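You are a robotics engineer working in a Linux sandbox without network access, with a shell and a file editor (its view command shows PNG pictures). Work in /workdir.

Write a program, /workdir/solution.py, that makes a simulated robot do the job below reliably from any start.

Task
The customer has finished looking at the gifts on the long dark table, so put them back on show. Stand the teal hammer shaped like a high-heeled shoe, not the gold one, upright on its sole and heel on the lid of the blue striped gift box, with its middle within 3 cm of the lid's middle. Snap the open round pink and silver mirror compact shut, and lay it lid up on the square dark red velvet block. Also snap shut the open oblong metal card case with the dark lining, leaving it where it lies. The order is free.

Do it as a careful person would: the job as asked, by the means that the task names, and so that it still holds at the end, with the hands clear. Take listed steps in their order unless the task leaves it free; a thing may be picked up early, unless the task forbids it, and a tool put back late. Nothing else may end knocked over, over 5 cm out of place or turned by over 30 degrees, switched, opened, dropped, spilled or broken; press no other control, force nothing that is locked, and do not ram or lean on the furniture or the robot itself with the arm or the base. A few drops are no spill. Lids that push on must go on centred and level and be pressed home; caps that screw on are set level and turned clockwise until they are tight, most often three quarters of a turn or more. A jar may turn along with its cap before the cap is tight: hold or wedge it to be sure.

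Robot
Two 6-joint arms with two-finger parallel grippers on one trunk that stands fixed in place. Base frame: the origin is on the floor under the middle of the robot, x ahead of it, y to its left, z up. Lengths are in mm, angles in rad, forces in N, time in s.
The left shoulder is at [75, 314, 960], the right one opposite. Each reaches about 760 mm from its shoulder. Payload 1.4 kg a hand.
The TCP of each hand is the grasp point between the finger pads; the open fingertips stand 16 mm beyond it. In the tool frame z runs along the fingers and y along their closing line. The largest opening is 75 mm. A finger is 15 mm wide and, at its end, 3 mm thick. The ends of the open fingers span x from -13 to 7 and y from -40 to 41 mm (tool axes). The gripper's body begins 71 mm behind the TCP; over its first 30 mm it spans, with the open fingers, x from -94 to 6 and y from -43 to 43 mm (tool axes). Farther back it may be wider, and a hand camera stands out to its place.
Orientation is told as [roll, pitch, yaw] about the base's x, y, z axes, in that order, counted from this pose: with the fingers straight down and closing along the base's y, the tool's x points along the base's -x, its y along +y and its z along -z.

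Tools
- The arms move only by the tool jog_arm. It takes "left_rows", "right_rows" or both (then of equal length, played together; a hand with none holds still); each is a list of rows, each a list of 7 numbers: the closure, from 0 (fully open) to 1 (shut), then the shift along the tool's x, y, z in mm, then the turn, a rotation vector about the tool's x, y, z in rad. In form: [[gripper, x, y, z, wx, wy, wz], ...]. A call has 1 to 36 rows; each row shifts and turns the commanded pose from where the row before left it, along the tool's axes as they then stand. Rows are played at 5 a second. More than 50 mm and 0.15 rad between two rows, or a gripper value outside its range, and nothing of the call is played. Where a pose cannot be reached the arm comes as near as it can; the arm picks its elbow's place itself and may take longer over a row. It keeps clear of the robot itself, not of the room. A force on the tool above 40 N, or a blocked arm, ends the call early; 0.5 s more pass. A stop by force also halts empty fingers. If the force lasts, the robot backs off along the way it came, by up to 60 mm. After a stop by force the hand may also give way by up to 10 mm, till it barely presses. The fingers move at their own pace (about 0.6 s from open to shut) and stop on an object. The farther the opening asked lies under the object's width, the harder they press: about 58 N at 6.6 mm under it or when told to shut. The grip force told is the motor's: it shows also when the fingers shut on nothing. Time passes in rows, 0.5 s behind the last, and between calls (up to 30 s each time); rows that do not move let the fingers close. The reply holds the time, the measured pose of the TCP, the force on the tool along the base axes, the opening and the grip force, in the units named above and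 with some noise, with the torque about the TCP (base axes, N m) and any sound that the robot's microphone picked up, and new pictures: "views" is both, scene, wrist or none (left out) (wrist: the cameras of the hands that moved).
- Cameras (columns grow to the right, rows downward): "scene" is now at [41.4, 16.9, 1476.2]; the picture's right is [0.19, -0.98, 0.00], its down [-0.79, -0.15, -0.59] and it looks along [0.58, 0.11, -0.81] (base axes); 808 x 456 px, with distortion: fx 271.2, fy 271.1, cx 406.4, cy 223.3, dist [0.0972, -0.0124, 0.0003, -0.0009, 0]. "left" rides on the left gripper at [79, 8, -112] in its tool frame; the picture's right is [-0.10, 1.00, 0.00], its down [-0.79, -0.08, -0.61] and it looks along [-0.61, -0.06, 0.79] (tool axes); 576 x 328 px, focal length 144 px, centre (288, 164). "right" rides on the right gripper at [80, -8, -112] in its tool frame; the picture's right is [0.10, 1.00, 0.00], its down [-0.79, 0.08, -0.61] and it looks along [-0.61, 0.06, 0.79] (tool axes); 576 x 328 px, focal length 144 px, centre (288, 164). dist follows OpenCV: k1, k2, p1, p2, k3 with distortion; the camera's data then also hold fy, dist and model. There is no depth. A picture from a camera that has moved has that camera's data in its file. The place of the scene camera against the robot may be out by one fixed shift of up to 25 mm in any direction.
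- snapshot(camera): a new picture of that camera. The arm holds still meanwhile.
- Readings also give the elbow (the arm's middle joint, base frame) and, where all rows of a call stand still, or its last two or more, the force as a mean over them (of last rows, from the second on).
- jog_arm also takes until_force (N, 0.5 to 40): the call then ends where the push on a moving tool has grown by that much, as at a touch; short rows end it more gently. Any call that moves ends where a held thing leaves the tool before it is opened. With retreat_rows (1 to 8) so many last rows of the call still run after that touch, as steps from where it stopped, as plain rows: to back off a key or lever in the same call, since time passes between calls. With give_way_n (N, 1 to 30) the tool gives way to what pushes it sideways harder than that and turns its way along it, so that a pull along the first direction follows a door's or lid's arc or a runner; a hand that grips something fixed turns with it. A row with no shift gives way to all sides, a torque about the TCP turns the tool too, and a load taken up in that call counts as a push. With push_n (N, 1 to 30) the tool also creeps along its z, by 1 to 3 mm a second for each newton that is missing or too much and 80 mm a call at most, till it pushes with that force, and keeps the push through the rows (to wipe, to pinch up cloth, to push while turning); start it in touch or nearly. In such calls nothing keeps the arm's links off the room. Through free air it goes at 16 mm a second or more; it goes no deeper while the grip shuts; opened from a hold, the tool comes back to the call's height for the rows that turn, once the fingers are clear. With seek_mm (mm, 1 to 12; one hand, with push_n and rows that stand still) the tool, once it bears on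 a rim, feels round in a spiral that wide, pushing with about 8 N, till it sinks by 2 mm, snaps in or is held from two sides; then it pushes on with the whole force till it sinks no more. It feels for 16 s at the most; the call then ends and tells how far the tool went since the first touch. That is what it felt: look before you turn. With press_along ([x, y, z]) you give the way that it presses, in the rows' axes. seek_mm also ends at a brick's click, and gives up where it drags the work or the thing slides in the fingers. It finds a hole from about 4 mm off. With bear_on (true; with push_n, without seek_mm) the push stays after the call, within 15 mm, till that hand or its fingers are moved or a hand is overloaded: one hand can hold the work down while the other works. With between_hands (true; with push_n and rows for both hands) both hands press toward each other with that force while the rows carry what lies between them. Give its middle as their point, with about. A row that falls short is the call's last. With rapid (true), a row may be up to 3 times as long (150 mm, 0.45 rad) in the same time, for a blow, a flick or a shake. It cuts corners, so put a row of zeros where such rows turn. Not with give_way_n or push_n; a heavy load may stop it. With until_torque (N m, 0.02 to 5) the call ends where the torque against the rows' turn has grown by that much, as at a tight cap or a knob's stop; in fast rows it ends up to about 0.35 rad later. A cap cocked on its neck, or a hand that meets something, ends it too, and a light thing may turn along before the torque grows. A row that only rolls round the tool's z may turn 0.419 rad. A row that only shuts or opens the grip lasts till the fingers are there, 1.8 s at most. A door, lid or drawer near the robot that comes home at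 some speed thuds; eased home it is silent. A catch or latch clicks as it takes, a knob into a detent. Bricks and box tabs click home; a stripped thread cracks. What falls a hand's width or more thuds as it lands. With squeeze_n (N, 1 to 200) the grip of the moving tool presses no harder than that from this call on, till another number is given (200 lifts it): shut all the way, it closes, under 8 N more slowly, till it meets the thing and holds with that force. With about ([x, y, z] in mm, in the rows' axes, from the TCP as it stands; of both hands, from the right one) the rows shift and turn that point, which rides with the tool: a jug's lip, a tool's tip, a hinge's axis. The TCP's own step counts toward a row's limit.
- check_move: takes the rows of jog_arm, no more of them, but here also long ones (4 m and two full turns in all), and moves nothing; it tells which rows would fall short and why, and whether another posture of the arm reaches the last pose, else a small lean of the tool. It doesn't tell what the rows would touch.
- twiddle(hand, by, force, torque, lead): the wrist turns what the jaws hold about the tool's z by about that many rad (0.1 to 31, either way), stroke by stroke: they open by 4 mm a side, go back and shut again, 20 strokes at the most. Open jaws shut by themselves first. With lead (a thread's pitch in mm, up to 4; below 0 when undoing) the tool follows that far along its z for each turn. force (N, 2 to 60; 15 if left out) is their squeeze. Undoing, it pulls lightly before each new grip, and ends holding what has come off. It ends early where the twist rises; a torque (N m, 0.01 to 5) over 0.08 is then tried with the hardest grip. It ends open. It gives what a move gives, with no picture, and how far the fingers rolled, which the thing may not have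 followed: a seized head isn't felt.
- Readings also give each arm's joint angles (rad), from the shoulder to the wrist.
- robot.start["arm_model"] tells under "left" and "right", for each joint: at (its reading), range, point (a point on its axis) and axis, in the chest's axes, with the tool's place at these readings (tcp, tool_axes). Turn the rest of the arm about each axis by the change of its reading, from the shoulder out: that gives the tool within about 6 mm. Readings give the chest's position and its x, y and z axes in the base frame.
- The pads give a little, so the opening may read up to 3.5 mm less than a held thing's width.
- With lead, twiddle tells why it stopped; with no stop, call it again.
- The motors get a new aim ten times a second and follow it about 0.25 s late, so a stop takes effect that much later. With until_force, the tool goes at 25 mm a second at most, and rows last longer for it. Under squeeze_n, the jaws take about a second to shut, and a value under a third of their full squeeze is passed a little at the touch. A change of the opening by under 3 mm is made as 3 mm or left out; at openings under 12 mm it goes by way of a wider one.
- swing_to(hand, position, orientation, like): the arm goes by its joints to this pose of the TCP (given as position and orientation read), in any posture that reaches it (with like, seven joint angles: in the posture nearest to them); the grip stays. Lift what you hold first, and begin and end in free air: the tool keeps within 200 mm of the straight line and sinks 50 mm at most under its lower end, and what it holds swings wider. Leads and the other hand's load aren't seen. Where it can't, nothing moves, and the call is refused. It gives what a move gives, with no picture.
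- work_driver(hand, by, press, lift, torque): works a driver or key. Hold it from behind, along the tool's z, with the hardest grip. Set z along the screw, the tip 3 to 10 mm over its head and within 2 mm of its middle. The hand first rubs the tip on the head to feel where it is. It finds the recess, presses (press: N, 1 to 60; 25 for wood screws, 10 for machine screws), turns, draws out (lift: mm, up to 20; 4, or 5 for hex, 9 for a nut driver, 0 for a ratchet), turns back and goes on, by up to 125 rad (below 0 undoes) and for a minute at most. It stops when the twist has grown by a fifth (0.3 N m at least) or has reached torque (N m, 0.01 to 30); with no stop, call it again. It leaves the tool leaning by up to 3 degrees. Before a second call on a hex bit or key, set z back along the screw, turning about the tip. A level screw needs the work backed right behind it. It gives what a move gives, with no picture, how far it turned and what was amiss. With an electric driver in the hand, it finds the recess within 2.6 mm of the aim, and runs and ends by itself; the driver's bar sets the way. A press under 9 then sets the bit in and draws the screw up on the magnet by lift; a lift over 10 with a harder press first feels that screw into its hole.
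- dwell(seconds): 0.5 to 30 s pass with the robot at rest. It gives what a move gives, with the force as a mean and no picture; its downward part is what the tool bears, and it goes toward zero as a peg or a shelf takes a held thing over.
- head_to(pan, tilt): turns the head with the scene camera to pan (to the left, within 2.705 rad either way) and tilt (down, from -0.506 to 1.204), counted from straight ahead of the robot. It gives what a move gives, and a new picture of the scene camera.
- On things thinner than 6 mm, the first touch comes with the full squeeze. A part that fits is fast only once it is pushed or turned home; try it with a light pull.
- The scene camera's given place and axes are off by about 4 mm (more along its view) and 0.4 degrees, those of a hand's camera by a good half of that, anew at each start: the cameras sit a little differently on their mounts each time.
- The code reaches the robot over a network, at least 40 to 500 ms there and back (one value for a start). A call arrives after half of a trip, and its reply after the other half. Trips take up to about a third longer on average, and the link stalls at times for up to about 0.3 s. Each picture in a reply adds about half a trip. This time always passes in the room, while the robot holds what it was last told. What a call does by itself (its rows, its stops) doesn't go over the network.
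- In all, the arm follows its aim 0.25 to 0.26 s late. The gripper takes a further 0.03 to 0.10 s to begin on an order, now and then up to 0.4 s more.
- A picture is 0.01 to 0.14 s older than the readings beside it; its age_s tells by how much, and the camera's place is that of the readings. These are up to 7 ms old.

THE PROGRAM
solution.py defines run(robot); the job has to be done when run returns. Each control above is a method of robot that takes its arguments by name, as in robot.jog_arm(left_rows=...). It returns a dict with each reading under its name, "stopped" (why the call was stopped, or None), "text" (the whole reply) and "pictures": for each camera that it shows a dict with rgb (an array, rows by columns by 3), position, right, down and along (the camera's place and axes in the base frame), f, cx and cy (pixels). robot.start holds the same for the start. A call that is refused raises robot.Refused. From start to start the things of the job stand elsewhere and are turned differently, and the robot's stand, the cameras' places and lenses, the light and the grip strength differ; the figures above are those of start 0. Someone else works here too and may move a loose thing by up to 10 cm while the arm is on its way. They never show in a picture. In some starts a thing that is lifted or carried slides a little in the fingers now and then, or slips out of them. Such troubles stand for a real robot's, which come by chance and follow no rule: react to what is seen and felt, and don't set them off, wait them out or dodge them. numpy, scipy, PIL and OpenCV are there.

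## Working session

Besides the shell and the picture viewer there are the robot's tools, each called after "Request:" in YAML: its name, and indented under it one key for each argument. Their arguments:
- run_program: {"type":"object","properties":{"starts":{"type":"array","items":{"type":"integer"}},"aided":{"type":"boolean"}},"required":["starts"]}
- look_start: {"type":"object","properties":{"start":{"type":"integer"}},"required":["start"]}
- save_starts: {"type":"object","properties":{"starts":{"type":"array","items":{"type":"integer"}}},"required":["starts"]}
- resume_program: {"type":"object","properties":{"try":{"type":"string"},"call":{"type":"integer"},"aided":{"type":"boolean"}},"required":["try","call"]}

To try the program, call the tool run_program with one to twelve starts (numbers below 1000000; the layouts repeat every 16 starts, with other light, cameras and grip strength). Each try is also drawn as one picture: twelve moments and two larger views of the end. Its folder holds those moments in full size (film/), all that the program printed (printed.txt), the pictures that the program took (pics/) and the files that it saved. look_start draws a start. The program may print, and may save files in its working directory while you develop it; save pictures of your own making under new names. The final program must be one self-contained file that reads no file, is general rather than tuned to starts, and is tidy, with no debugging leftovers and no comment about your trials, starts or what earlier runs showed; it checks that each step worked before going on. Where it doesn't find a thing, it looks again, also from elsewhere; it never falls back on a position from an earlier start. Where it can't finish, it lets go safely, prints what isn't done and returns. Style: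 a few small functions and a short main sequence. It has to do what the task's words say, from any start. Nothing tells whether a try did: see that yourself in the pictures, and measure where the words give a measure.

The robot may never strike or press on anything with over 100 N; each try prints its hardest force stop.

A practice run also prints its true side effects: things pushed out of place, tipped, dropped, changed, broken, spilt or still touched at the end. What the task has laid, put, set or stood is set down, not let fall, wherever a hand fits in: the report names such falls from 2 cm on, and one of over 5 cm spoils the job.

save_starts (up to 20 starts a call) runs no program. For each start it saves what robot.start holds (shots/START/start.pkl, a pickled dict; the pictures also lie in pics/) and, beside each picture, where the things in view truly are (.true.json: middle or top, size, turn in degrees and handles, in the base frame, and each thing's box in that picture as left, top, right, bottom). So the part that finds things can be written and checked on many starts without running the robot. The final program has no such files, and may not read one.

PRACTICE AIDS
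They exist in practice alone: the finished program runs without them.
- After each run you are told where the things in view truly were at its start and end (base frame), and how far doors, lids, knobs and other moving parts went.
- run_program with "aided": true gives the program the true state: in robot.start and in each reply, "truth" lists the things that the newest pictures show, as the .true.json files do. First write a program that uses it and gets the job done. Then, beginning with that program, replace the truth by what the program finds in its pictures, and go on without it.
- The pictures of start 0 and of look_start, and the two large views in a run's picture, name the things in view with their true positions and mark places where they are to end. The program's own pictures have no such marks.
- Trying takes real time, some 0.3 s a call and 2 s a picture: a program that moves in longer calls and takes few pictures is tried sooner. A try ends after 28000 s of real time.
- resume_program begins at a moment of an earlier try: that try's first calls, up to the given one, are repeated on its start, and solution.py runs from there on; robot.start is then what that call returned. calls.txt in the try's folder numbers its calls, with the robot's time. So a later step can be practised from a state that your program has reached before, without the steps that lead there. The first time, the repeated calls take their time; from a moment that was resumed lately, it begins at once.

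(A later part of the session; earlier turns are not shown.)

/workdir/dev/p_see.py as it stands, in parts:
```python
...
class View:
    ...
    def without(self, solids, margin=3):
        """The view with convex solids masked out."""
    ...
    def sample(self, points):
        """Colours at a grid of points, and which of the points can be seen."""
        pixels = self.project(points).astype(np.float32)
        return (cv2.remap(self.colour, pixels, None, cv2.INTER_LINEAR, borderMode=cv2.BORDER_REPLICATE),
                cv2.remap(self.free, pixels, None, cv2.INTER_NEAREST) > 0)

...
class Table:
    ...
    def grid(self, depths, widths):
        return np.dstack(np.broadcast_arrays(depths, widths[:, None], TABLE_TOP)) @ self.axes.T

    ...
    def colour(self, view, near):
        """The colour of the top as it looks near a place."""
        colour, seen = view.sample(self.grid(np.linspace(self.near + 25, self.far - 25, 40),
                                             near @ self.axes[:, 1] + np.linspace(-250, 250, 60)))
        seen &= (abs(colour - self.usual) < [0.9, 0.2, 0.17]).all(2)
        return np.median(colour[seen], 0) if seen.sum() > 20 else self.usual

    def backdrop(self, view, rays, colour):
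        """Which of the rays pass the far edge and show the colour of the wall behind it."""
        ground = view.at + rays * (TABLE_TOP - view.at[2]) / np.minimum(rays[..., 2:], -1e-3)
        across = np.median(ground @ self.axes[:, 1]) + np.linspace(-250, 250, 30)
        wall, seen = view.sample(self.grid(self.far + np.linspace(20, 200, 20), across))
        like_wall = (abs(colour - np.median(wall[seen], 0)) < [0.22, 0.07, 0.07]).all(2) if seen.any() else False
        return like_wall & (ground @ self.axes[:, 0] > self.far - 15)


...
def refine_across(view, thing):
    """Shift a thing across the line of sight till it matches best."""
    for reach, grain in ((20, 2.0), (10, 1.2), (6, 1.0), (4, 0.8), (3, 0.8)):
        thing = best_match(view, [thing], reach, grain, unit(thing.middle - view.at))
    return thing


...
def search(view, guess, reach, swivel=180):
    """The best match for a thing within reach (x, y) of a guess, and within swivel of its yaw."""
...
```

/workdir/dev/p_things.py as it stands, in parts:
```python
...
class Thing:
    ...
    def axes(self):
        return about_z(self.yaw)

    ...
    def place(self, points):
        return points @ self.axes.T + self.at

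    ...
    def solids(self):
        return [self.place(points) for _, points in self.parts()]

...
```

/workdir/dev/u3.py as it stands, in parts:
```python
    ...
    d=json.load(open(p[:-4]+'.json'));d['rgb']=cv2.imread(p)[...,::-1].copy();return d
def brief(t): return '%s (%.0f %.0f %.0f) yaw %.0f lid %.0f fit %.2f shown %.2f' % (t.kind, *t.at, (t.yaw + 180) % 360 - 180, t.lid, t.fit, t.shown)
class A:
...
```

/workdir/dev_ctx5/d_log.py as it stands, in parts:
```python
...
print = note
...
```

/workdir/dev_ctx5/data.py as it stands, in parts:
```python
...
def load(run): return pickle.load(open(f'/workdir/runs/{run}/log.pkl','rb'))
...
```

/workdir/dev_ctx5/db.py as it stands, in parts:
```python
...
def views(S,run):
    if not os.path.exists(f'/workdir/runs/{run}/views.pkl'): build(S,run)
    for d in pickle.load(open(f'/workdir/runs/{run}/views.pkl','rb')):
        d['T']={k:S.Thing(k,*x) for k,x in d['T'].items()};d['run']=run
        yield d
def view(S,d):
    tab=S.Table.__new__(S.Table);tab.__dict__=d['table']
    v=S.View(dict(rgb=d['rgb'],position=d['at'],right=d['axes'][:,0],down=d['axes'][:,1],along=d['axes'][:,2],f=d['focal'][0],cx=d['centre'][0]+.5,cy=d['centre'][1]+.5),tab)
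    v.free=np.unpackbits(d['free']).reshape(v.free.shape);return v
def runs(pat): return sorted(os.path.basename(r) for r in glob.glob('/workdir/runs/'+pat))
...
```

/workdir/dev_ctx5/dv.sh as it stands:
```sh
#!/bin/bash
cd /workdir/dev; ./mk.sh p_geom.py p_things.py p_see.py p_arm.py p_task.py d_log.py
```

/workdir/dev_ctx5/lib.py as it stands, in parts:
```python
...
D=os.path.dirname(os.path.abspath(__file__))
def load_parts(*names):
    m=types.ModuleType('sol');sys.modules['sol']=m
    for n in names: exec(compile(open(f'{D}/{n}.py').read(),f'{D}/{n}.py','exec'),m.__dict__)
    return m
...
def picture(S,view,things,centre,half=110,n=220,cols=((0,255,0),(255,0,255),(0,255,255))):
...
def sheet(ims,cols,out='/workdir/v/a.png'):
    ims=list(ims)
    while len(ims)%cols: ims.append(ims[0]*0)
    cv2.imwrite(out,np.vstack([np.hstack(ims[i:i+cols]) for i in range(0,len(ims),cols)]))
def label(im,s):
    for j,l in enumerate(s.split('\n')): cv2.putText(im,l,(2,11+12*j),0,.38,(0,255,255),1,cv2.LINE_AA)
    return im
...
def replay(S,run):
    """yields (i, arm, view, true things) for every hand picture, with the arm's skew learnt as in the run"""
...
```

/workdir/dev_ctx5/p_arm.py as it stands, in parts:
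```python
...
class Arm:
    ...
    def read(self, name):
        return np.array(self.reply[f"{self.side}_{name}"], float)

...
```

```bash
cd /workdir; ls shots | wc -l; ls shots/400 shots/400/pics; cd dev; cat > u11.py <<'E'
# table colour in hand views (things masked by the truth) against the head's
import db;from lib import *
from multiprocessing import Pool
S=load_parts('p_geom','p_things','p_see','p_arm','p_task')
def one(run):
    out={}
    for d in list(db.views(S,run))[:40]:
        v=db.view(S,d);t=v.table;vv=v.without([s for x in d['T'].values() for s in x.solids()],4)
        c,seen=vv.sample(t.grid(np.linspace(t.near+25,t.far-25,40),d['tcp'][1]+np.linspace(-250,250,60)))
        if seen.sum()>100: out.setdefault(d['side'],[]).append(np.median(c[seen],0))
    return [(run,s,t.usual,np.median(c,0),np.std(c,0)) for s,c in out.items()]
if __name__=='__main__':
    R={r.split('start')[1]:r for r in db.runs('0*') if os.path.exists(f'/workdir/runs/{r}/log.pkl') and int(r[:3])>=8}
    with Pool(2) as p: O=sum(p.map(one,list(R.values()),1),[])
    U=np.array([o[2] for o in O]);H=np.array([o[3] for o in O]);D=H-U
    for n,A in(('head',U),('hand',H),('diff',D),('sd in run',np.array([o[4] for o in O]))): print(n,len(A),np.percentile(A,[0,5,50,95,100],axis=0).T.round(2).tolist())
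    for j in np.argsort(-abs(D[:,1]))[:8]: print(O[j][0],O[j][1],U[j].round(2),H[j].round(2))
E
OMP_NUM_THREADS=1 python3 u11.py
```

```text
36
shots/400:
pics
start.pkl

shots/400/pics:
000_left.json
000_left.png
000_left.true.json
000_right.json
000_right.png
000_right.true.json
000_scene.json
000_scene.png
000_scene.true.json
head 117 [[4.03, 4.26, 4.36, 4.46, 4.49], [0.15, 0.22, 0.26, 0.29, 0.5], [-0.27, -0.11, -0.08, -0.03, -0.0]]
hand 117 [[4.12, 4.21, 4.38, 4.5, 4.63], [0.17, 0.21, 0.25, 0.29, 0.31], [-0.13, -0.12, -0.07, -0.05, -0.03]]
diff 117 [[-0.22, -0.19, 0.01, 0.2, 0.41], [-0.28, -0.07, -0.01, 0.05, 0.07], [-0.06, -0.05, -0.0, 0.04, 0.21]]
sd in run 117 [[0.0, 0.04, 0.06, 0.09, 0.19], [0.0, 0.0, 0.01, 0.02, 0.22], [0.0, 0.0, 0.0, 0.01, 0.11]]
024_start300 left [ 4.33  0.5  -0.27] [ 4.45  0.22 -0.06]
024_start300 right [ 4.33  0.5  -0.27] [ 4.33  0.27 -0.08]
015_start45 right [ 4.42  0.27 -0.09] [ 4.21  0.17 -0.03]
020_start114 left [ 4.03  0.27 -0.06] [ 4.29  0.18 -0.03]
016_start44 right [ 4.36  0.28 -0.1 ] [ 4.39  0.2  -0.06]
011_start11 right [ 4.37  0.29 -0.1 ] [ 4.39  0.22 -0.06]
012_start22 right [ 4.33  0.18 -0.03] [ 4.34  0.25 -0.06]
012_start22 left [ 4.33  0.18 -0.03] [ 4.38  0.25 -0.08]
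```

Request:
save_starts:
  starts: [420,421,422,423,424,425,426,427,428,429,430,431,432,433,434,435,436,437,438,439]

```text
shots/420: start.pkl, pics/000_scene.true.json, pics/000_right.true.json, pics/000_left.true.json
shots/421: start.pkl, pics/000_scene.true.json, pics/000_right.true.json, pics/000_left.true.json
shots/422: start.pkl, pics/000_scene.true.json, pics/000_right.true.json, pics/000_left.true.json
shots/423: start.pkl, pics/000_scene.true.json, pics/000_right.true.json, pics/000_left.true.json
shots/424: start.pkl, pics/000_scene.true.json, pics/000_right.true.json, pics/000_left.true.json
shots/425: start.pkl, pics/000_scene.true.json, pics/000_right.true.json, pics/000_left.true.json
shots/426: start.pkl, pics/000_scene.true.json, pics/000_right.true.json, pics/000_left.true.json
shots/427: start.pkl, pics/000_scene.true.json, pics/000_right.true.json, pics/000_left.true.json
shots/428: start.pkl, pics/000_scene.true.json, pics/000_right.true.json, pics/000_left.true.json
shots/429: start.pkl, pics/000_scene.true.json, pics/000_right.true.json, pics/000_left.true.json
shots/430: start.pkl, pics/000_scene.true.json, pics/000_right.true.json, pics/000_left.true.json
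shots/431: start.pkl, pics/000_scene.true.json, pics/000_right.true.json, pics/000_left.true.json
shots/432: start.pkl, pics/000_scene.true.json, pics/000_right.true.json, pics/000_left.true.json
shots/433: start.pkl, pics/000_scene.true.json, pics/000_right.true.json, pics/000_left.true.json
shots/434: start.pkl, pics/000_scene.true.json, pics/000_right.true.json, pics/000_left.true.json
shots/435: start.pkl, pics/000_scene.true.json, pics/000_right.true.json, pics/000_left.true.json
shots/436: start.pkl, pics/000_scene.true.json, pics/000_right.true.json, pics/000_left.true.json
shots/437: start.pkl, pics/000_scene.true.json, pics/000_right.true.json, pics/000_left.true.json
shots/438: start.pkl, pics/000_scene.true.json, pics/000_right.true.json, pics/000_left.true.json
shots/439: start.pkl, pics/000_scene.true.json, pics/000_right.true.json, pics/000_left.true.json
```

Request:
save_starts:
  starts: [440,441,442,443,444,445,446,447,448,449,450,451,452,453,454,455,456,457,458,459]

```text
shots/440: start.pkl, pics/000_scene.true.json, pics/000_right.true.json, pics/000_left.true.json
shots/441: start.pkl, pics/000_scene.true.json, pics/000_right.true.json, pics/000_left.true.json
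shots/442: start.pkl, pics/000_scene.true.json, pics/000_right.true.json, pics/000_left.true.json
shots/443: start.pkl, pics/000_scene.true.json, pics/000_right.true.json, pics/000_left.true.json
shots/444: start.pkl, pics/000_scene.true.json, pics/000_right.true.json, pics/000_left.true.json
shots/445: start.pkl, pics/000_scene.true.json, pics/000_right.true.json, pics/000_left.true.json
shots/446: start.pkl, pics/000_scene.true.json, pics/000_right.true.json, pics/000_left.true.json
shots/447: start.pkl, pics/000_scene.true.json, pics/000_right.true.json, pics/000_left.true.json
shots/448: start.pkl, pics/000_scene.true.json, pics/000_right.true.json, pics/000_left.true.json
shots/449: start.pkl, pics/000_scene.true.json, pics/000_right.true.json, pics/000_left.true.json
shots/450: start.pkl, pics/000_scene.true.json, pics/000_right.true.json, pics/000_left.true.json
shots/451: start.pkl, pics/000_scene.true.json, pics/000_right.true.json, pics/000_left.true.json
shots/452: start.pkl, pics/000_scene.true.json, pics/000_right.true.json, pics/000_left.true.json
shots/453: start.pkl, pics/000_scene.true.json, pics/000_right.true.json, pics/000_left.true.json
shots/454: start.pkl, pics/000_scene.true.json, pics/000_right.true.json, pics/000_left.true.json
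shots/455: start.pkl, pics/000_scene.true.json, pics/000_right.true.json, pics/000_left.true.json
shots/456: start.pkl, pics/000_scene.true.json, pics/000_right.true.json, pics/000_left.true.json
shots/457: start.pkl, pics/000_scene.true.json, pics/000_right.true.json, pics/000_left.true.json
shots/458: start.pkl, pics/000_scene.true.json, pics/000_right.true.json, pics/000_left.true.json
shots/459: start.pkl, pics/000_scene.true.json, pics/000_right.true.json, pics/000_left.true.json
```

Request:
save_starts:
  starts: [460,461,462,463,464,465,466,467,468,469,470,471,472,473,474,475,476,477,478,479]

```text
shots/460: start.pkl, pics/000_scene.true.json, pics/000_right.true.json, pics/000_left.true.json
shots/461: start.pkl, pics/000_scene.true.json, pics/000_right.true.json, pics/000_left.true.json
shots/462: start.pkl, pics/000_scene.true.json, pics/000_right.true.json, pics/000_left.true.json
shots/463: start.pkl, pics/000_scene.true.json, pics/000_right.true.json, pics/000_left.true.json
shots/464: start.pkl, pics/000_scene.true.json, pics/000_right.true.json, pics/000_left.true.json
shots/465: start.pkl, pics/000_scene.true.json, pics/000_right.true.json, pics/000_left.true.json
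shots/466: start.pkl, pics/000_scene.true.json, pics/000_right.true.json, pics/000_left.true.json
shots/467: start.pkl, pics/000_scene.true.json, pics/000_right.true.json, pics/000_left.true.json
shots/468: start.pkl, pics/000_scene.true.json, pics/000_right.true.json, pics/000_left.true.json
shots/469: start.pkl, pics/000_scene.true.json, pics/000_right.true.json, pics/000_left.true.json
shots/470: start.pkl, pics/000_scene.true.json, pics/000_right.true.json, pics/000_left.true.json
shots/471: start.pkl, pics/000_scene.true.json, pics/000_right.true.json, pics/000_left.true.json
shots/472: start.pkl, pics/000_scene.true.json, pics/000_right.true.json, pics/000_left.true.json
shots/473: start.pkl, pics/000_scene.true.json, pics/000_right.true.json, pics/000_left.true.json
shots/474: start.pkl, pics/000_scene.true.json, pics/000_right.true.json, pics/000_left.true.json
shots/475: start.pkl, pics/000_scene.true.json, pics/000_right.true.json, pics/000_left.true.json
shots/476: start.pkl, pics/000_scene.true.json, pics/000_right.true.json, pics/000_left.true.json
shots/477: start.pkl, pics/000_scene.true.json, pics/000_right.true.json, pics/000_left.true.json
shots/478: start.pkl, pics/000_scene.true.json, pics/000_right.true.json, pics/000_left.true.json
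shots/479: start.pkl, pics/000_scene.true.json, pics/000_right.true.json, pics/000_left.true.json
```

```bash
cd /workdir/dev; cat > u12.py <<'E'
# camera outliers over all start pictures
import glob,cv2,numpy as np,re
from lib import sheet,label
P={}
for p in sorted(glob.glob('/workdir/shots/*/pics/000_*.png')+glob.glob('/workdir/runs/*/pics/000_*.png')):
    m=re.search(r'(\d+)/pics/000_(\w+)\.png',p)
    if m and p.split('/')[2]=='shots' or m and not p.split('/')[3][:3] in('021','022','023'): P[int(m[1]),m[2]]=p
rows=[]
for (s,c),p in P.items():
    im=cv2.imread(p)[...,::-1].astype(np.float32);l=np.log(cv2.GaussianBlur(im,(0,0),1.5)+8);g=im.mean(2)
    hp=g-cv2.GaussianBlur(g,(0,0),1);bp=cv2.GaussianBlur(g,(0,0),1)-cv2.GaussianBlur(g,(0,0),3)
    rows.append((s,c,l.mean(),np.median(l[...,0]-l[...,1]),np.median(l[...,2]-l[...,1]),np.median(abs(hp)),np.percentile(abs(hp),99)/np.percentile(abs(bp),99)))
print(len(rows)//3,'starts');pick=[]
for cam in(('scene',),('left','right')):
    R=[r for r in rows if r[1] in cam];A=np.array([r[2:] for r in R])
    for k,n in enumerate(('light','red','blue','grain','sharp')):
        o=np.argsort(A[:,k]);f=lambda J:' '.join(f'{R[j][0]}{R[j][1][0]}:{A[j,k]:.2f}' for j in J)
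        print(cam[0],n,'low',f(o[:4]),'| 10/50/90',np.percentile(A[:,k],[10,50,90]).round(2),'| high',f(o[-4:]));pick+=[(R[o[0]],n+' low'),(R[o[-1]],n+' high')]
sheet([label(cv2.resize(cv2.imread(P[r[:2]]),(260,148),interpolation=cv2.INTER_AREA),f'{r[0]} {r[1]} {n}') for r,n in pick],5)
E
python3 u12.py
```

```text
163 starts
scene light low 114s:4.22 301s:4.29 110s:4.30 113s:4.42 | 10/50/90 [4.47 4.55 4.64] | high 61s:4.72 48s:4.73 416s:4.74 104s:4.76
scene red low 7s:-0.07 22s:-0.04 452s:-0.02 426s:-0.01 | 10/50/90 [-0.    0.03  0.06] | high 431s:0.10 432s:0.12 215s:0.12 300s:0.29
scene blue low 300s:-0.23 403s:-0.13 215s:-0.11 431s:-0.09 | 10/50/90 [-0.08 -0.05 -0.02] | high 464s:0.01 7s:0.01 50s:0.01 450s:0.02
scene grain low 31s:0.47 423s:0.48 4s:0.50 43s:0.50 | 10/50/90 [0.55 0.82 1.33] | high 112s:1.47 303s:1.48 47s:1.48 451s:1.53
scene sharp low 21s:0.49 443s:0.51 110s:0.51 468s:0.51 | 10/50/90 [0.54 0.68 0.81] | high 451s:0.83 416s:0.85 301s:0.85 51s:0.85
left light low 53l:4.30 42l:4.31 32l:4.32 54r:4.34 | 10/50/90 [4.47 4.56 4.68] | high 218l:4.78 213l:4.79 214r:4.84 429r:4.87
left red low 432r:-0.05 45r:-0.02 475r:-0.01 454l:-0.00 | 10/50/90 [0.05 0.1  0.16] | high 38r:0.20 429l:0.20 460l:0.21 45l:0.22
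left blue low 105r:-0.16 34l:-0.15 6l:-0.15 402r:-0.15 | 10/50/90 [-0.12 -0.09 -0.06] | high 475r:-0.02 432r:-0.01 454l:0.00 434r:0.02
left grain low 31l:0.60 54r:0.61 46l:0.62 466r:0.63 | 10/50/90 [0.69 0.97 1.55] | high 453r:1.77 20r:1.78 436r:1.80 16r:1.81
left sharp low 13l:0.42 113l:0.42 412r:0.43 7r:0.44 | 10/50/90 [0.5  0.72 1.11] | high 218r:1.31 34l:1.31 411l:1.32 104r:1.34
```

View /workdir/v/a.png

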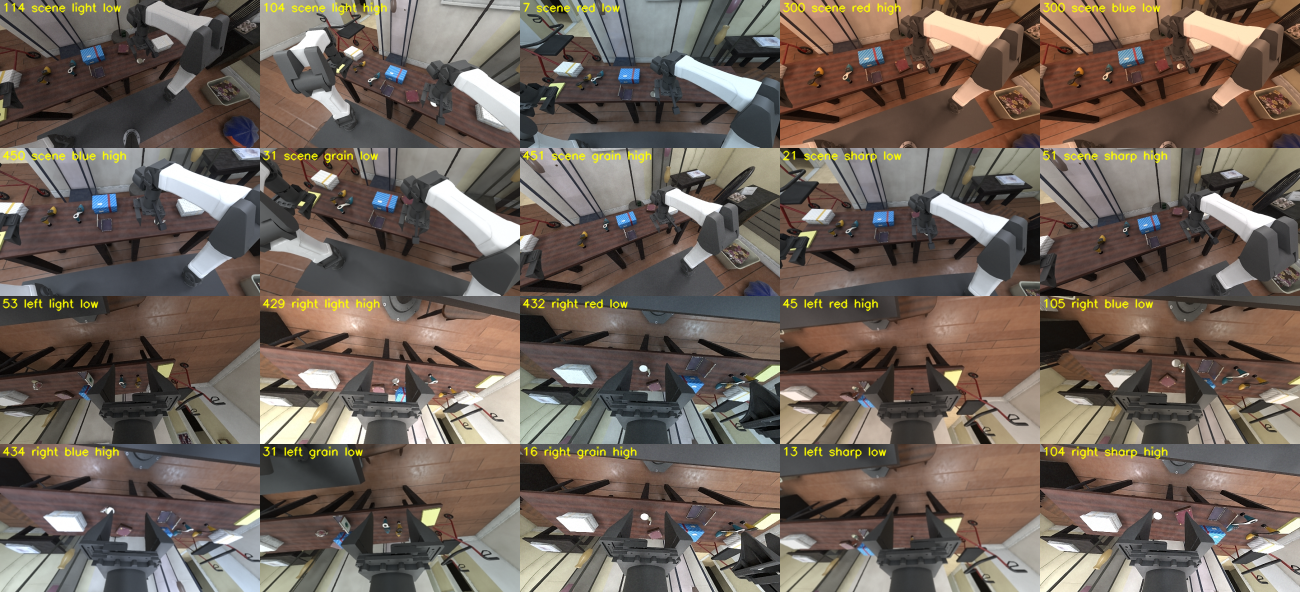

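```bash
cd /workdir/dev; python3 - <<'E'
s=open('p_see.py').read()
old=s[s.index('        """The colour of the top as it looks near a place."""'):s.index("    def backdrop(")]
new='''        """The colour of the top near a place, under the cast that the view's camera has."""
        colour, seen = view.sample(self.grid(np.linspace(self.near + 25, self.far - 25, 40),
                                             near @ self.axes[:, 1] + np.linspace(-250, 250, 60)))
        usual = self.usual
        for slack in ([1.0, 0.48, 0.4], [0.7, 0.16, 0.14]):
            wood = colour[seen & (abs(colour - usual) < slack).all(2)]
            usual = np.median(wood, 0) if len(wood) > 20 else usual
        return usual

'''
open('p_see.py','w').write(s.replace(old,new))
E
cat > u13.py <<'E'
import db;from lib import *
from multiprocessing import Pool
S=load_parts('p_geom','p_things','p_see','p_arm','p_task')
def one(run):
    out=[];N={n[0]:n for n in pickle.load(open(f'../runs/{run}/notes.pkl','rb'))}
    for d in list(db.views(S,run))[:40]:
        v=db.view(S,d);t=v.table;vv=v.without([s for x in d['T'].values() for s in x.solids()],4);at=d['tcp'].copy();u=t.usual.copy()
        c,seen=vv.sample(t.grid(np.linspace(t.near+25,t.far-25,40),at@t.axes[:,1]+np.linspace(-250,250,60)));ref=np.median(c[seen],0);row=[]
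        for k in([0,0,0],[0,.3,-.24],[0,-.3,.24],[.5,0,0],[-.5,0,0]):
            t.usual=u+k;row.append(t.colour(v,at)-ref)
        t.usual=u;out.append((run,d['i'],seen.sum(),np.array(row)))
    return out
if __name__=='__main__':
    with Pool(2) as p: O=sum(p.map(one,db.runs('017*')+db.runs('016*'),1),[])
    print(len(O),'least samples',sorted(o[2] for o in O)[:5]);E=abs(np.array([o[3] for o in O]))
    for k in range(5): j=E[:,k,1].argmax();print(np.percentile(E[:,k],[99,100],axis=0).round(2).tolist(),O[j][:3])
E
OMP_NUM_THREADS=1 python3 u13.py; grep -v "survey [bvtg]\|survey case\|Setback" ../runs/024_start305/trace.txt | sed -n '/forced/,$p' | sed -n '12,50p' | cut -c1-110
```

```text
549 least samples [np.int64(287), np.int64(291), np.int64(298), np.int64(309), np.int64(333)]
[[0.06, 0.02, 0.01], [0.08, 0.04, 0.01]] ('016_start44', 49, np.int64(829))
[[0.07, 0.02, 0.01], [0.09, 0.04, 0.01]] ('016_start44', 49, np.int64(829))
[[0.06, 0.02, 0.01], [0.08, 0.04, 0.01]] ('016_start44', 49, np.int64(829))
[[0.06, 0.02, 0.01], [0.08, 0.04, 0.01]] ('016_start44', 49, np.int64(829))
[[0.06, 0.02, 0.01], [0.08, 0.04, 0.01]] ('016_start44', 49, np.int64(829))
67 check compact [0.9 0.6 0.5]
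71 check compact [ 1.8 -0.2  1.2]
78 TROUBLE forced
80 forgot compact
84 survey compact (444 -61 760) yaw 11 lid 100 fit 0.68 shown 1.00
88 spot compact compact (424 -57 760) yaw -104 lid 72 fit 0.69 shown 1.00 rise 0.0
88 plan [434.  -2. 824.] h34 t16
91 check compact [2.8 0.6 1.3]
95 check compact [ 3.2 -0.3  2. ]
105   ! click
110 touch 5.3 [3.  1.2 6.6] w 0.0
115 spot compact compact (423 -56 760) yaw -97 lid 0 fit 0.71 shown 1.00 rise 0.0
118 spot block velvet block (543 -111 760) yaw -159 lid 0 fit 0.77 shown 1.00 rise 0.7
121 spot compact compact (426 -56 760) yaw -99 lid 0 fit 0.70 shown 1.00 rise 0.7
121 plan [422. -59. 775.] h34 t20 [ 542. -105.  805.] h22 t20
125 TROUBLE the compact isn't where it was
127 forgot compact
131 survey compact (437 -65 760) yaw -98 lid 0 fit 0.88 shown 1.00
135 spot compact compact (424 -57 760) yaw -100 lid 0 fit 0.75 shown 1.00 rise 0.7
135 plan [420. -60. 775.] h34 t20 [ 542. -105.  805.] h22 t20
139 TROUBLE the compact isn't where it was
144 spot compact compact (431 -58 760) yaw -102 lid 0 fit 0.74 shown 1.00 rise 0.7
144 plan [427. -62. 775.] h48 t20 [ 542. -105.  805.] h22 t20
148 TROUBLE the compact isn't where it was
150 forgot compact
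154 survey compact (437 -65 760) yaw -98 lid 0 fit 0.89 shown 1.00
158 spot compact compact (426 -55 760) yaw -96 lid 0 fit 0.75 shown 1.00 rise 0.7
158 plan [422. -58. 775.] h34 t20 [ 542. -107.  805.] h37 t20
162 TROUBLE the compact isn't where it was
164 forgot compact
168 survey compact (437 -65 760) yaw -101 lid 0 fit 0.89 shown 1.00
172 spot compact compact (427 -55 760) yaw -100 lid 0 fit 0.69 shown 1.00 rise 0.7
172 plan [423. -59. 775.] h49 t25 [ 542. -107.  805.] h37 t25
176 TROUBLE the compact isn't where it was
178 forgot compact
182 survey compact (437 -65 760) yaw -98 lid 0 fit 0.89 shown 1.00
186 spot compact compact (424 -57 760) yaw -100 lid 0 fit 0.85 shown 1.00 rise 0.7
186 plan [420. -60. 775.] h34 t25 [ 543. -108.  805.] h52 t25
190 TROUBLE the compact isn't where it was
```

```bash
cd /workdir/dev; cat > u14.py <<'E'
# u14.py run... : pictures of failed checks
import db;from lib import *
S=load_parts('p_geom','p_things','p_see','p_arm','p_task');ims=[]
for run in sys.argv[1:]:
    I=[int(l.split()[0]) for l in open(f'../runs/{run}/trace.txt') if "TROUBLE" in l and "where it was" in l][:4];N={n[0]:n for n in pickle.load(open(f'../runs/{run}/notes.pkl','rb'))}
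    for i,arm,v,T in replay(S,run):
        if i>max(I): break
        if i not in I: continue
        n=N[max(j for j in N if j<=i)];k=S.Thing(**n[3]);t=T[k.kind];v.at[2]+=n[4]['rise'];f=S.refine_across(v,k)
        print(run,i,'known',k.at.round(),round(k.yaw),k.lid,'shift',(f.at-k.at).round(),'fit %.2f shown %.2f'%(f.fit,f.shown),'true',t.at.round(),round(t.yaw),t.lid)
        ims.append(label(picture(S,v,[f],k.middle,70,280),f'{run[9:]} {i} {f.fit:.2f}'))
sheet(ims,4)
E
python3 u14.py 024_start305 024_start219 024_start307
```

```text
024_start305 125 known [426. -56. 760.] -99 0.0 shift [4. 0. 3.] fit -0.06 shown 1.00 true [429. -64. 760.] -100 0
024_start305 139 known [424. -57. 760.] -100 0.0 shift [5. 0. 4.] fit -0.08 shown 1.00 true [429. -64. 760.] -100 0
024_start305 148 known [431. -58. 760.] -102 0.0 shift [-2.  4.  2.] fit 0.22 shown 1.00 true [429. -64. 760.] -100 0
024_start305 162 known [426. -55. 760.] -96 0.0 shift [3. 1. 2.] fit 0.12 shown 1.00 true [429. -64. 760.] -100 0
024_start219 121 known [ 610. -123.  760.] -249 0.0 shift [-1.  1.  1.] fit 0.28 shown 1.00 true [ 604. -128.  760.] -248 0
024_start219 136 known [ 609. -122.  760.] 116 0.0 shift [ 0. -4.  1.] fit 0.16 shown 1.00 true [ 604. -128.  760.] -248 0
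024_start219 150 known [ 609. -126.  760.] 112 0.0 shift [-1.  1.  2.] fit 0.25 shown 1.00 true [ 604. -128.  760.] -248 0
024_start219 166 known [ 610. -125.  760.] 115 0.0 shift [-1.  1.  2.] fit 0.28 shown 1.00 true [ 604. -128.  760.] -248 0
024_start307 84 known [ 514. -377.  760.] 160 72.0 shift [-37.   1. -20.] fit -0.60 shown 0.53 true [ 547. -309.  760.] 64 100
024_start307 134 known [ 555. -305.  760.] -116 0.0 shift [1. 1. 3.] fit 0.26 shown 1.00 true [ 548. -307.  760.] 65 0
024_start307 152 known [ 554. -300.  760.] -109 0.0 shift [ 2. -1.  3.] fit 0.20 shown 1.00 true [ 548. -307.  760.] 65 0
024_start307 163 known [ 553. -309.  760.] 61 0.0 shift [-0.  4.  6.] fit 0.26 shown 1.00 true [ 548. -307.  760.] 65 0
```

View /workdir/v/a.png

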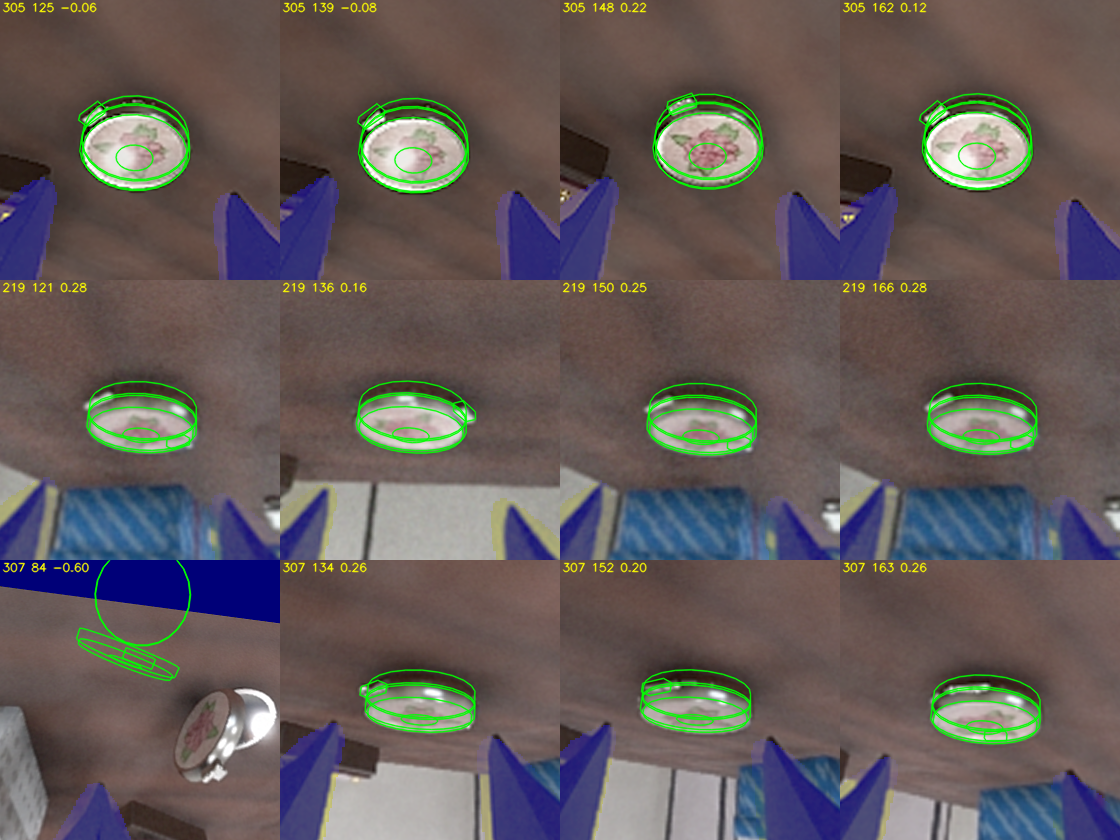

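```bash
cd /workdir/dev && wc -l p_*.py d_*.py && cat p_geom.py p_things.py
```

```text
  236 p_arm.py
   59 p_geom.py
  278 p_see.py
  268 p_see_old.py
  399 p_task.py
  127 p_things.py
   49 d_log.py
   19 d_stress.py
 1435 total
"""Put the gifts back on show: shut the card case and the compact, stand the teal
shoe hammer on the blue gift box and lay the compact on the velvet block.

Things are found by matching small solid models against colour maps, first in the head
camera and then from close by in a hand camera.  Lengths are in mm, angles in degrees
unless they are called rad.
"""
from contextlib import suppress
from copy import copy
from dataclasses import dataclass, replace
from itertools import product

import cv2
import numpy as np
from scipy.spatial.transform import Rotation

UP = np.array([0.0, 0.0, 1.0])
FINGERS_DOWN = np.diag([-1.0, 1.0, -1.0])
TABLE_TOP = 760.0       # the table's height; each arm refines it by touch
WORK_DISTANCE = 570.0   # this far ahead of the robot there is table
HALO = 7.0              # width of the band round a model that must not look like it
FINGERTIP = 16.0        # how far the fingertips stand beyond the TCP
FULL_OPENING = 75.0


# ---------------------------------------------------------------- geometry

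def turn(rotvec):
    return Rotation.from_rotvec(rotvec).as_matrix()


def rotvec_of(matrix):
    return Rotation.from_matrix(matrix).as_rotvec()


def about_z(angle):
    return turn(np.radians(angle) * UP)


def unit(v):
    return v / np.linalg.norm(v, axis=-1, keepdims=True)


def tool_axes(heading, tilt):
    """Fingers leaning by tilt from straight down toward heading, and closing level."""
    return about_z(heading) @ turn([0, -np.radians(tilt), 0]) @ FINGERS_DOWN


def block(xs, ys, zs):
    return np.array(list(product(xs, ys, zs)), float)


def disc(x, radius, *heights):
    a = np.linspace(0, 2 * np.pi, 24, endpoint=False)
    return np.vstack([np.c_[x + radius * np.cos(a), radius * np.sin(a), np.full(24, z)] for z in heights])


def ramp(value, zero, one):
    return np.clip((value - zero) / (one - zero), 0, 1)


# ---------------------------------------------------------------- the things
# A model is a list of convex parts, (colour, corner points).  Its origin is the middle of
# its footprint; x runs from heel to toe, or from the hinge to the catch.

SOLE = [(-83, 77, 6), (-74, 75, 14), (-62, 71, 15), (-50, 66, 14), (-34, 56, 12), (-20, 42, 13),
        (-5, 27, 15), (10, 15, 18), (25, 7, 23)]                                              # x, top, half width
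TOE = [(14, 10, 32, 20), (30, 1, 30, 23), (50, 0, 25, 21), (70, 1, 19, 14), (84, 6, 14, 3)]   # x, low, high, half width
HEEL = [(0, 10), (2, 11.5), (15, 9.5), (23, 7), (65, 15)]                                     # z, radius
WAIST = np.array([-46.0, 0, 54])                        # where the hammer is held
FEET = np.array([[-67.0, 0, 0], [45, 0, 0]])            # where it stands
HINGES = {"compact": np.array([-27.0, 0, 7]), "case": np.array([-34.0, 0, 10])}
LID_OPEN = 100.0
LID_THICKNESS = 6.0
BOX_HEIGHT = 73.0
BLOCK_HEIGHT = 30.0


def shoe_parts(colour, insole):
    def strips(sections, low, high, share=1.0):
        cuts = [block([x], [-w * share, w * share], [z + low, z + high]) for x, z, w in sections]
        return [np.vstack(pair) for pair in zip(cuts, cuts[1:])]
    toe = [np.vstack([block([x], [-w, w], [low, (low + high) / 2]), block([x], [-w / 2, w / 2], [high])])
           for x, low, high, w in TOE]
    heel = [disc(-67, radius, z) for z, radius in HEEL]
    return ([(insole, strip) for strip in strips(SOLE, -2.5, 0)]
            + [("dark", strip) for strip in strips(SOLE, -8, -2.5)]
            + [("other", strip) for strip in strips(SOLE[1:4], 0, 0.5, 0.5)]
            + [(colour, np.vstack(pair)) for pair in zip(toe, toe[1:])] + [("mirror", disc(22, 17, 35))]
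            + [("black", np.vstack(heel[:3])), ("mirror", np.vstack(heel[2:4])), (colour, np.vstack(heel[3:]))])


def lid_parts(kind, angle, parts):
    swing = turn([0, -np.radians(angle), 0])
    return [(colour, points @ swing.T + HINGES[kind]) for colour, points in parts]


def compact_parts(angle):
    lid = [("mirror", disc(27, 27, 0, 5)), ("bright" if angle < 60 else "mirror", disc(27, 25.5, 5, 7)),
           ("metal", block([54, 59], [-6, 6], [-1, 3]))] + [("rose", disc(27, 9, 7.5))] * (angle < LID_OPEN)
    base = [("other", disc(0, 27, 0, 5)), ("metal" if angle else "other", disc(0, 27, 6))]
    return base + lid_parts("compact", angle, lid)


def case_parts(angle):
    lid = [("other", block([0, 65], [-47, 47], [0, 3])), ("bright", block([0, 65], [-47, 47], [3, 6])),
           ("metal", block([65, 68], [-47, 47], [0, 6]))]
    return ([("metal", block([-34, 34], [-47, 47], [0, 10])), ("lining", block([-30, 30], [-43, 43], [9, 10]))]
            + lid_parts("case", angle, lid))


def box_parts(colour, half_length, height):
    return [(colour, block([4 - half_length, half_length - 4], [-55, 55], [0, height - 20])),
            (colour, block([-half_length, half_length], [-59, 59], [height - 20, height]))]


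def gift_box_parts():
    return box_parts("blue", 84, BOX_HEIGHT) + [("ribbon", block([26, 39], [-59, 59], [BOX_HEIGHT])),
                                                ("label", block([-46, -17], [-36, -22], [BOX_HEIGHT]))]


def velvet_parts():
    """The velvet has come up at the corner toward +x and +y, and its tack with it."""
    flap = np.array([[0, 46, 31], [46, 0, 31], [46, 46, 39.0]])
    tacks = [disc(0, 4.2, 32) + corner for corner in block([-36.5, 36.5], [-36.5, 36.5], [0])[:3]]
    return ([("dark", block([-50, 50], [-50, 50], [0, 29])), ("velvet", block([-46, 46], [-46, 46], [BLOCK_HEIGHT])),
             ("velvet", flap)] + [("tack", tack) for tack in tacks + [disc(0, 5.7, 38) + [35, 35, 0]]])


MODELS = {
    "teal hammer": lambda _: shoe_parts("teal", "white"),
    "gold hammer": lambda _: shoe_parts("gold", "other"),
    "blue box": lambda _: gift_box_parts(),
    "white box": lambda _: box_parts("metal", 79, 65) + [("white", block([-79, 79], [-59, 59], [65]))],
    "velvet block": lambda _: velvet_parts(),
    "compact": compact_parts,
    "case": case_parts,
}
KEY_COLOUR = {"teal hammer": "teal", "gold hammer": "gold", "blue box": "blue", "white box": "white",
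              "velvet block": "velvet", "compact": "metal", "case": "metal"}
LID_ANGLES = (0.0, 35.0, 55.0, 72.0, 86.0, LID_OPEN)
SYMMETRY = {"white box": 180, "velvet block": 90}
LIKE_TURNS = {"velvet block": 90, "compact": 15}


@dataclass
class Thing:
    kind: str
    at: np.ndarray
    yaw: float = 0.0
    lid: float = 0.0
    score: float = 0.0    # how much of the picture it explained
    fit: float = 0.0      # how well the picture bore the model out, 1 at best
    shown: float = 0.0    # the share of it that was in sight
    close: bool = False   # whether it has been looked at from close by

    @property
    def axes(self):
        return about_z(self.yaw)

    @property
    def middle(self):
        return self.at + UP * self.bounds()[1] / 2

    @property
    def perched(self):
        return self.at[2] > TABLE_TOP

    def place(self, points):
        return points @ self.axes.T + self.at

    def parts(self):
        return MODELS[self.kind](self.lid)

    def solids(self):
        return [self.place(points) for _, points in self.parts()]

    def bounds(self):
        points = np.vstack([points for _, points in self.parts()])
        return points.min(0), points.max(0)

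    def distance(self, points):
        """Distance of the points from the boxes round the parts."""
        local = (points - self.at) @ self.axes
        return np.min([np.linalg.norm(local - np.clip(local, p.min(0), p.max(0)), axis=-1)
                       for _, p in self.parts()], 0)
```

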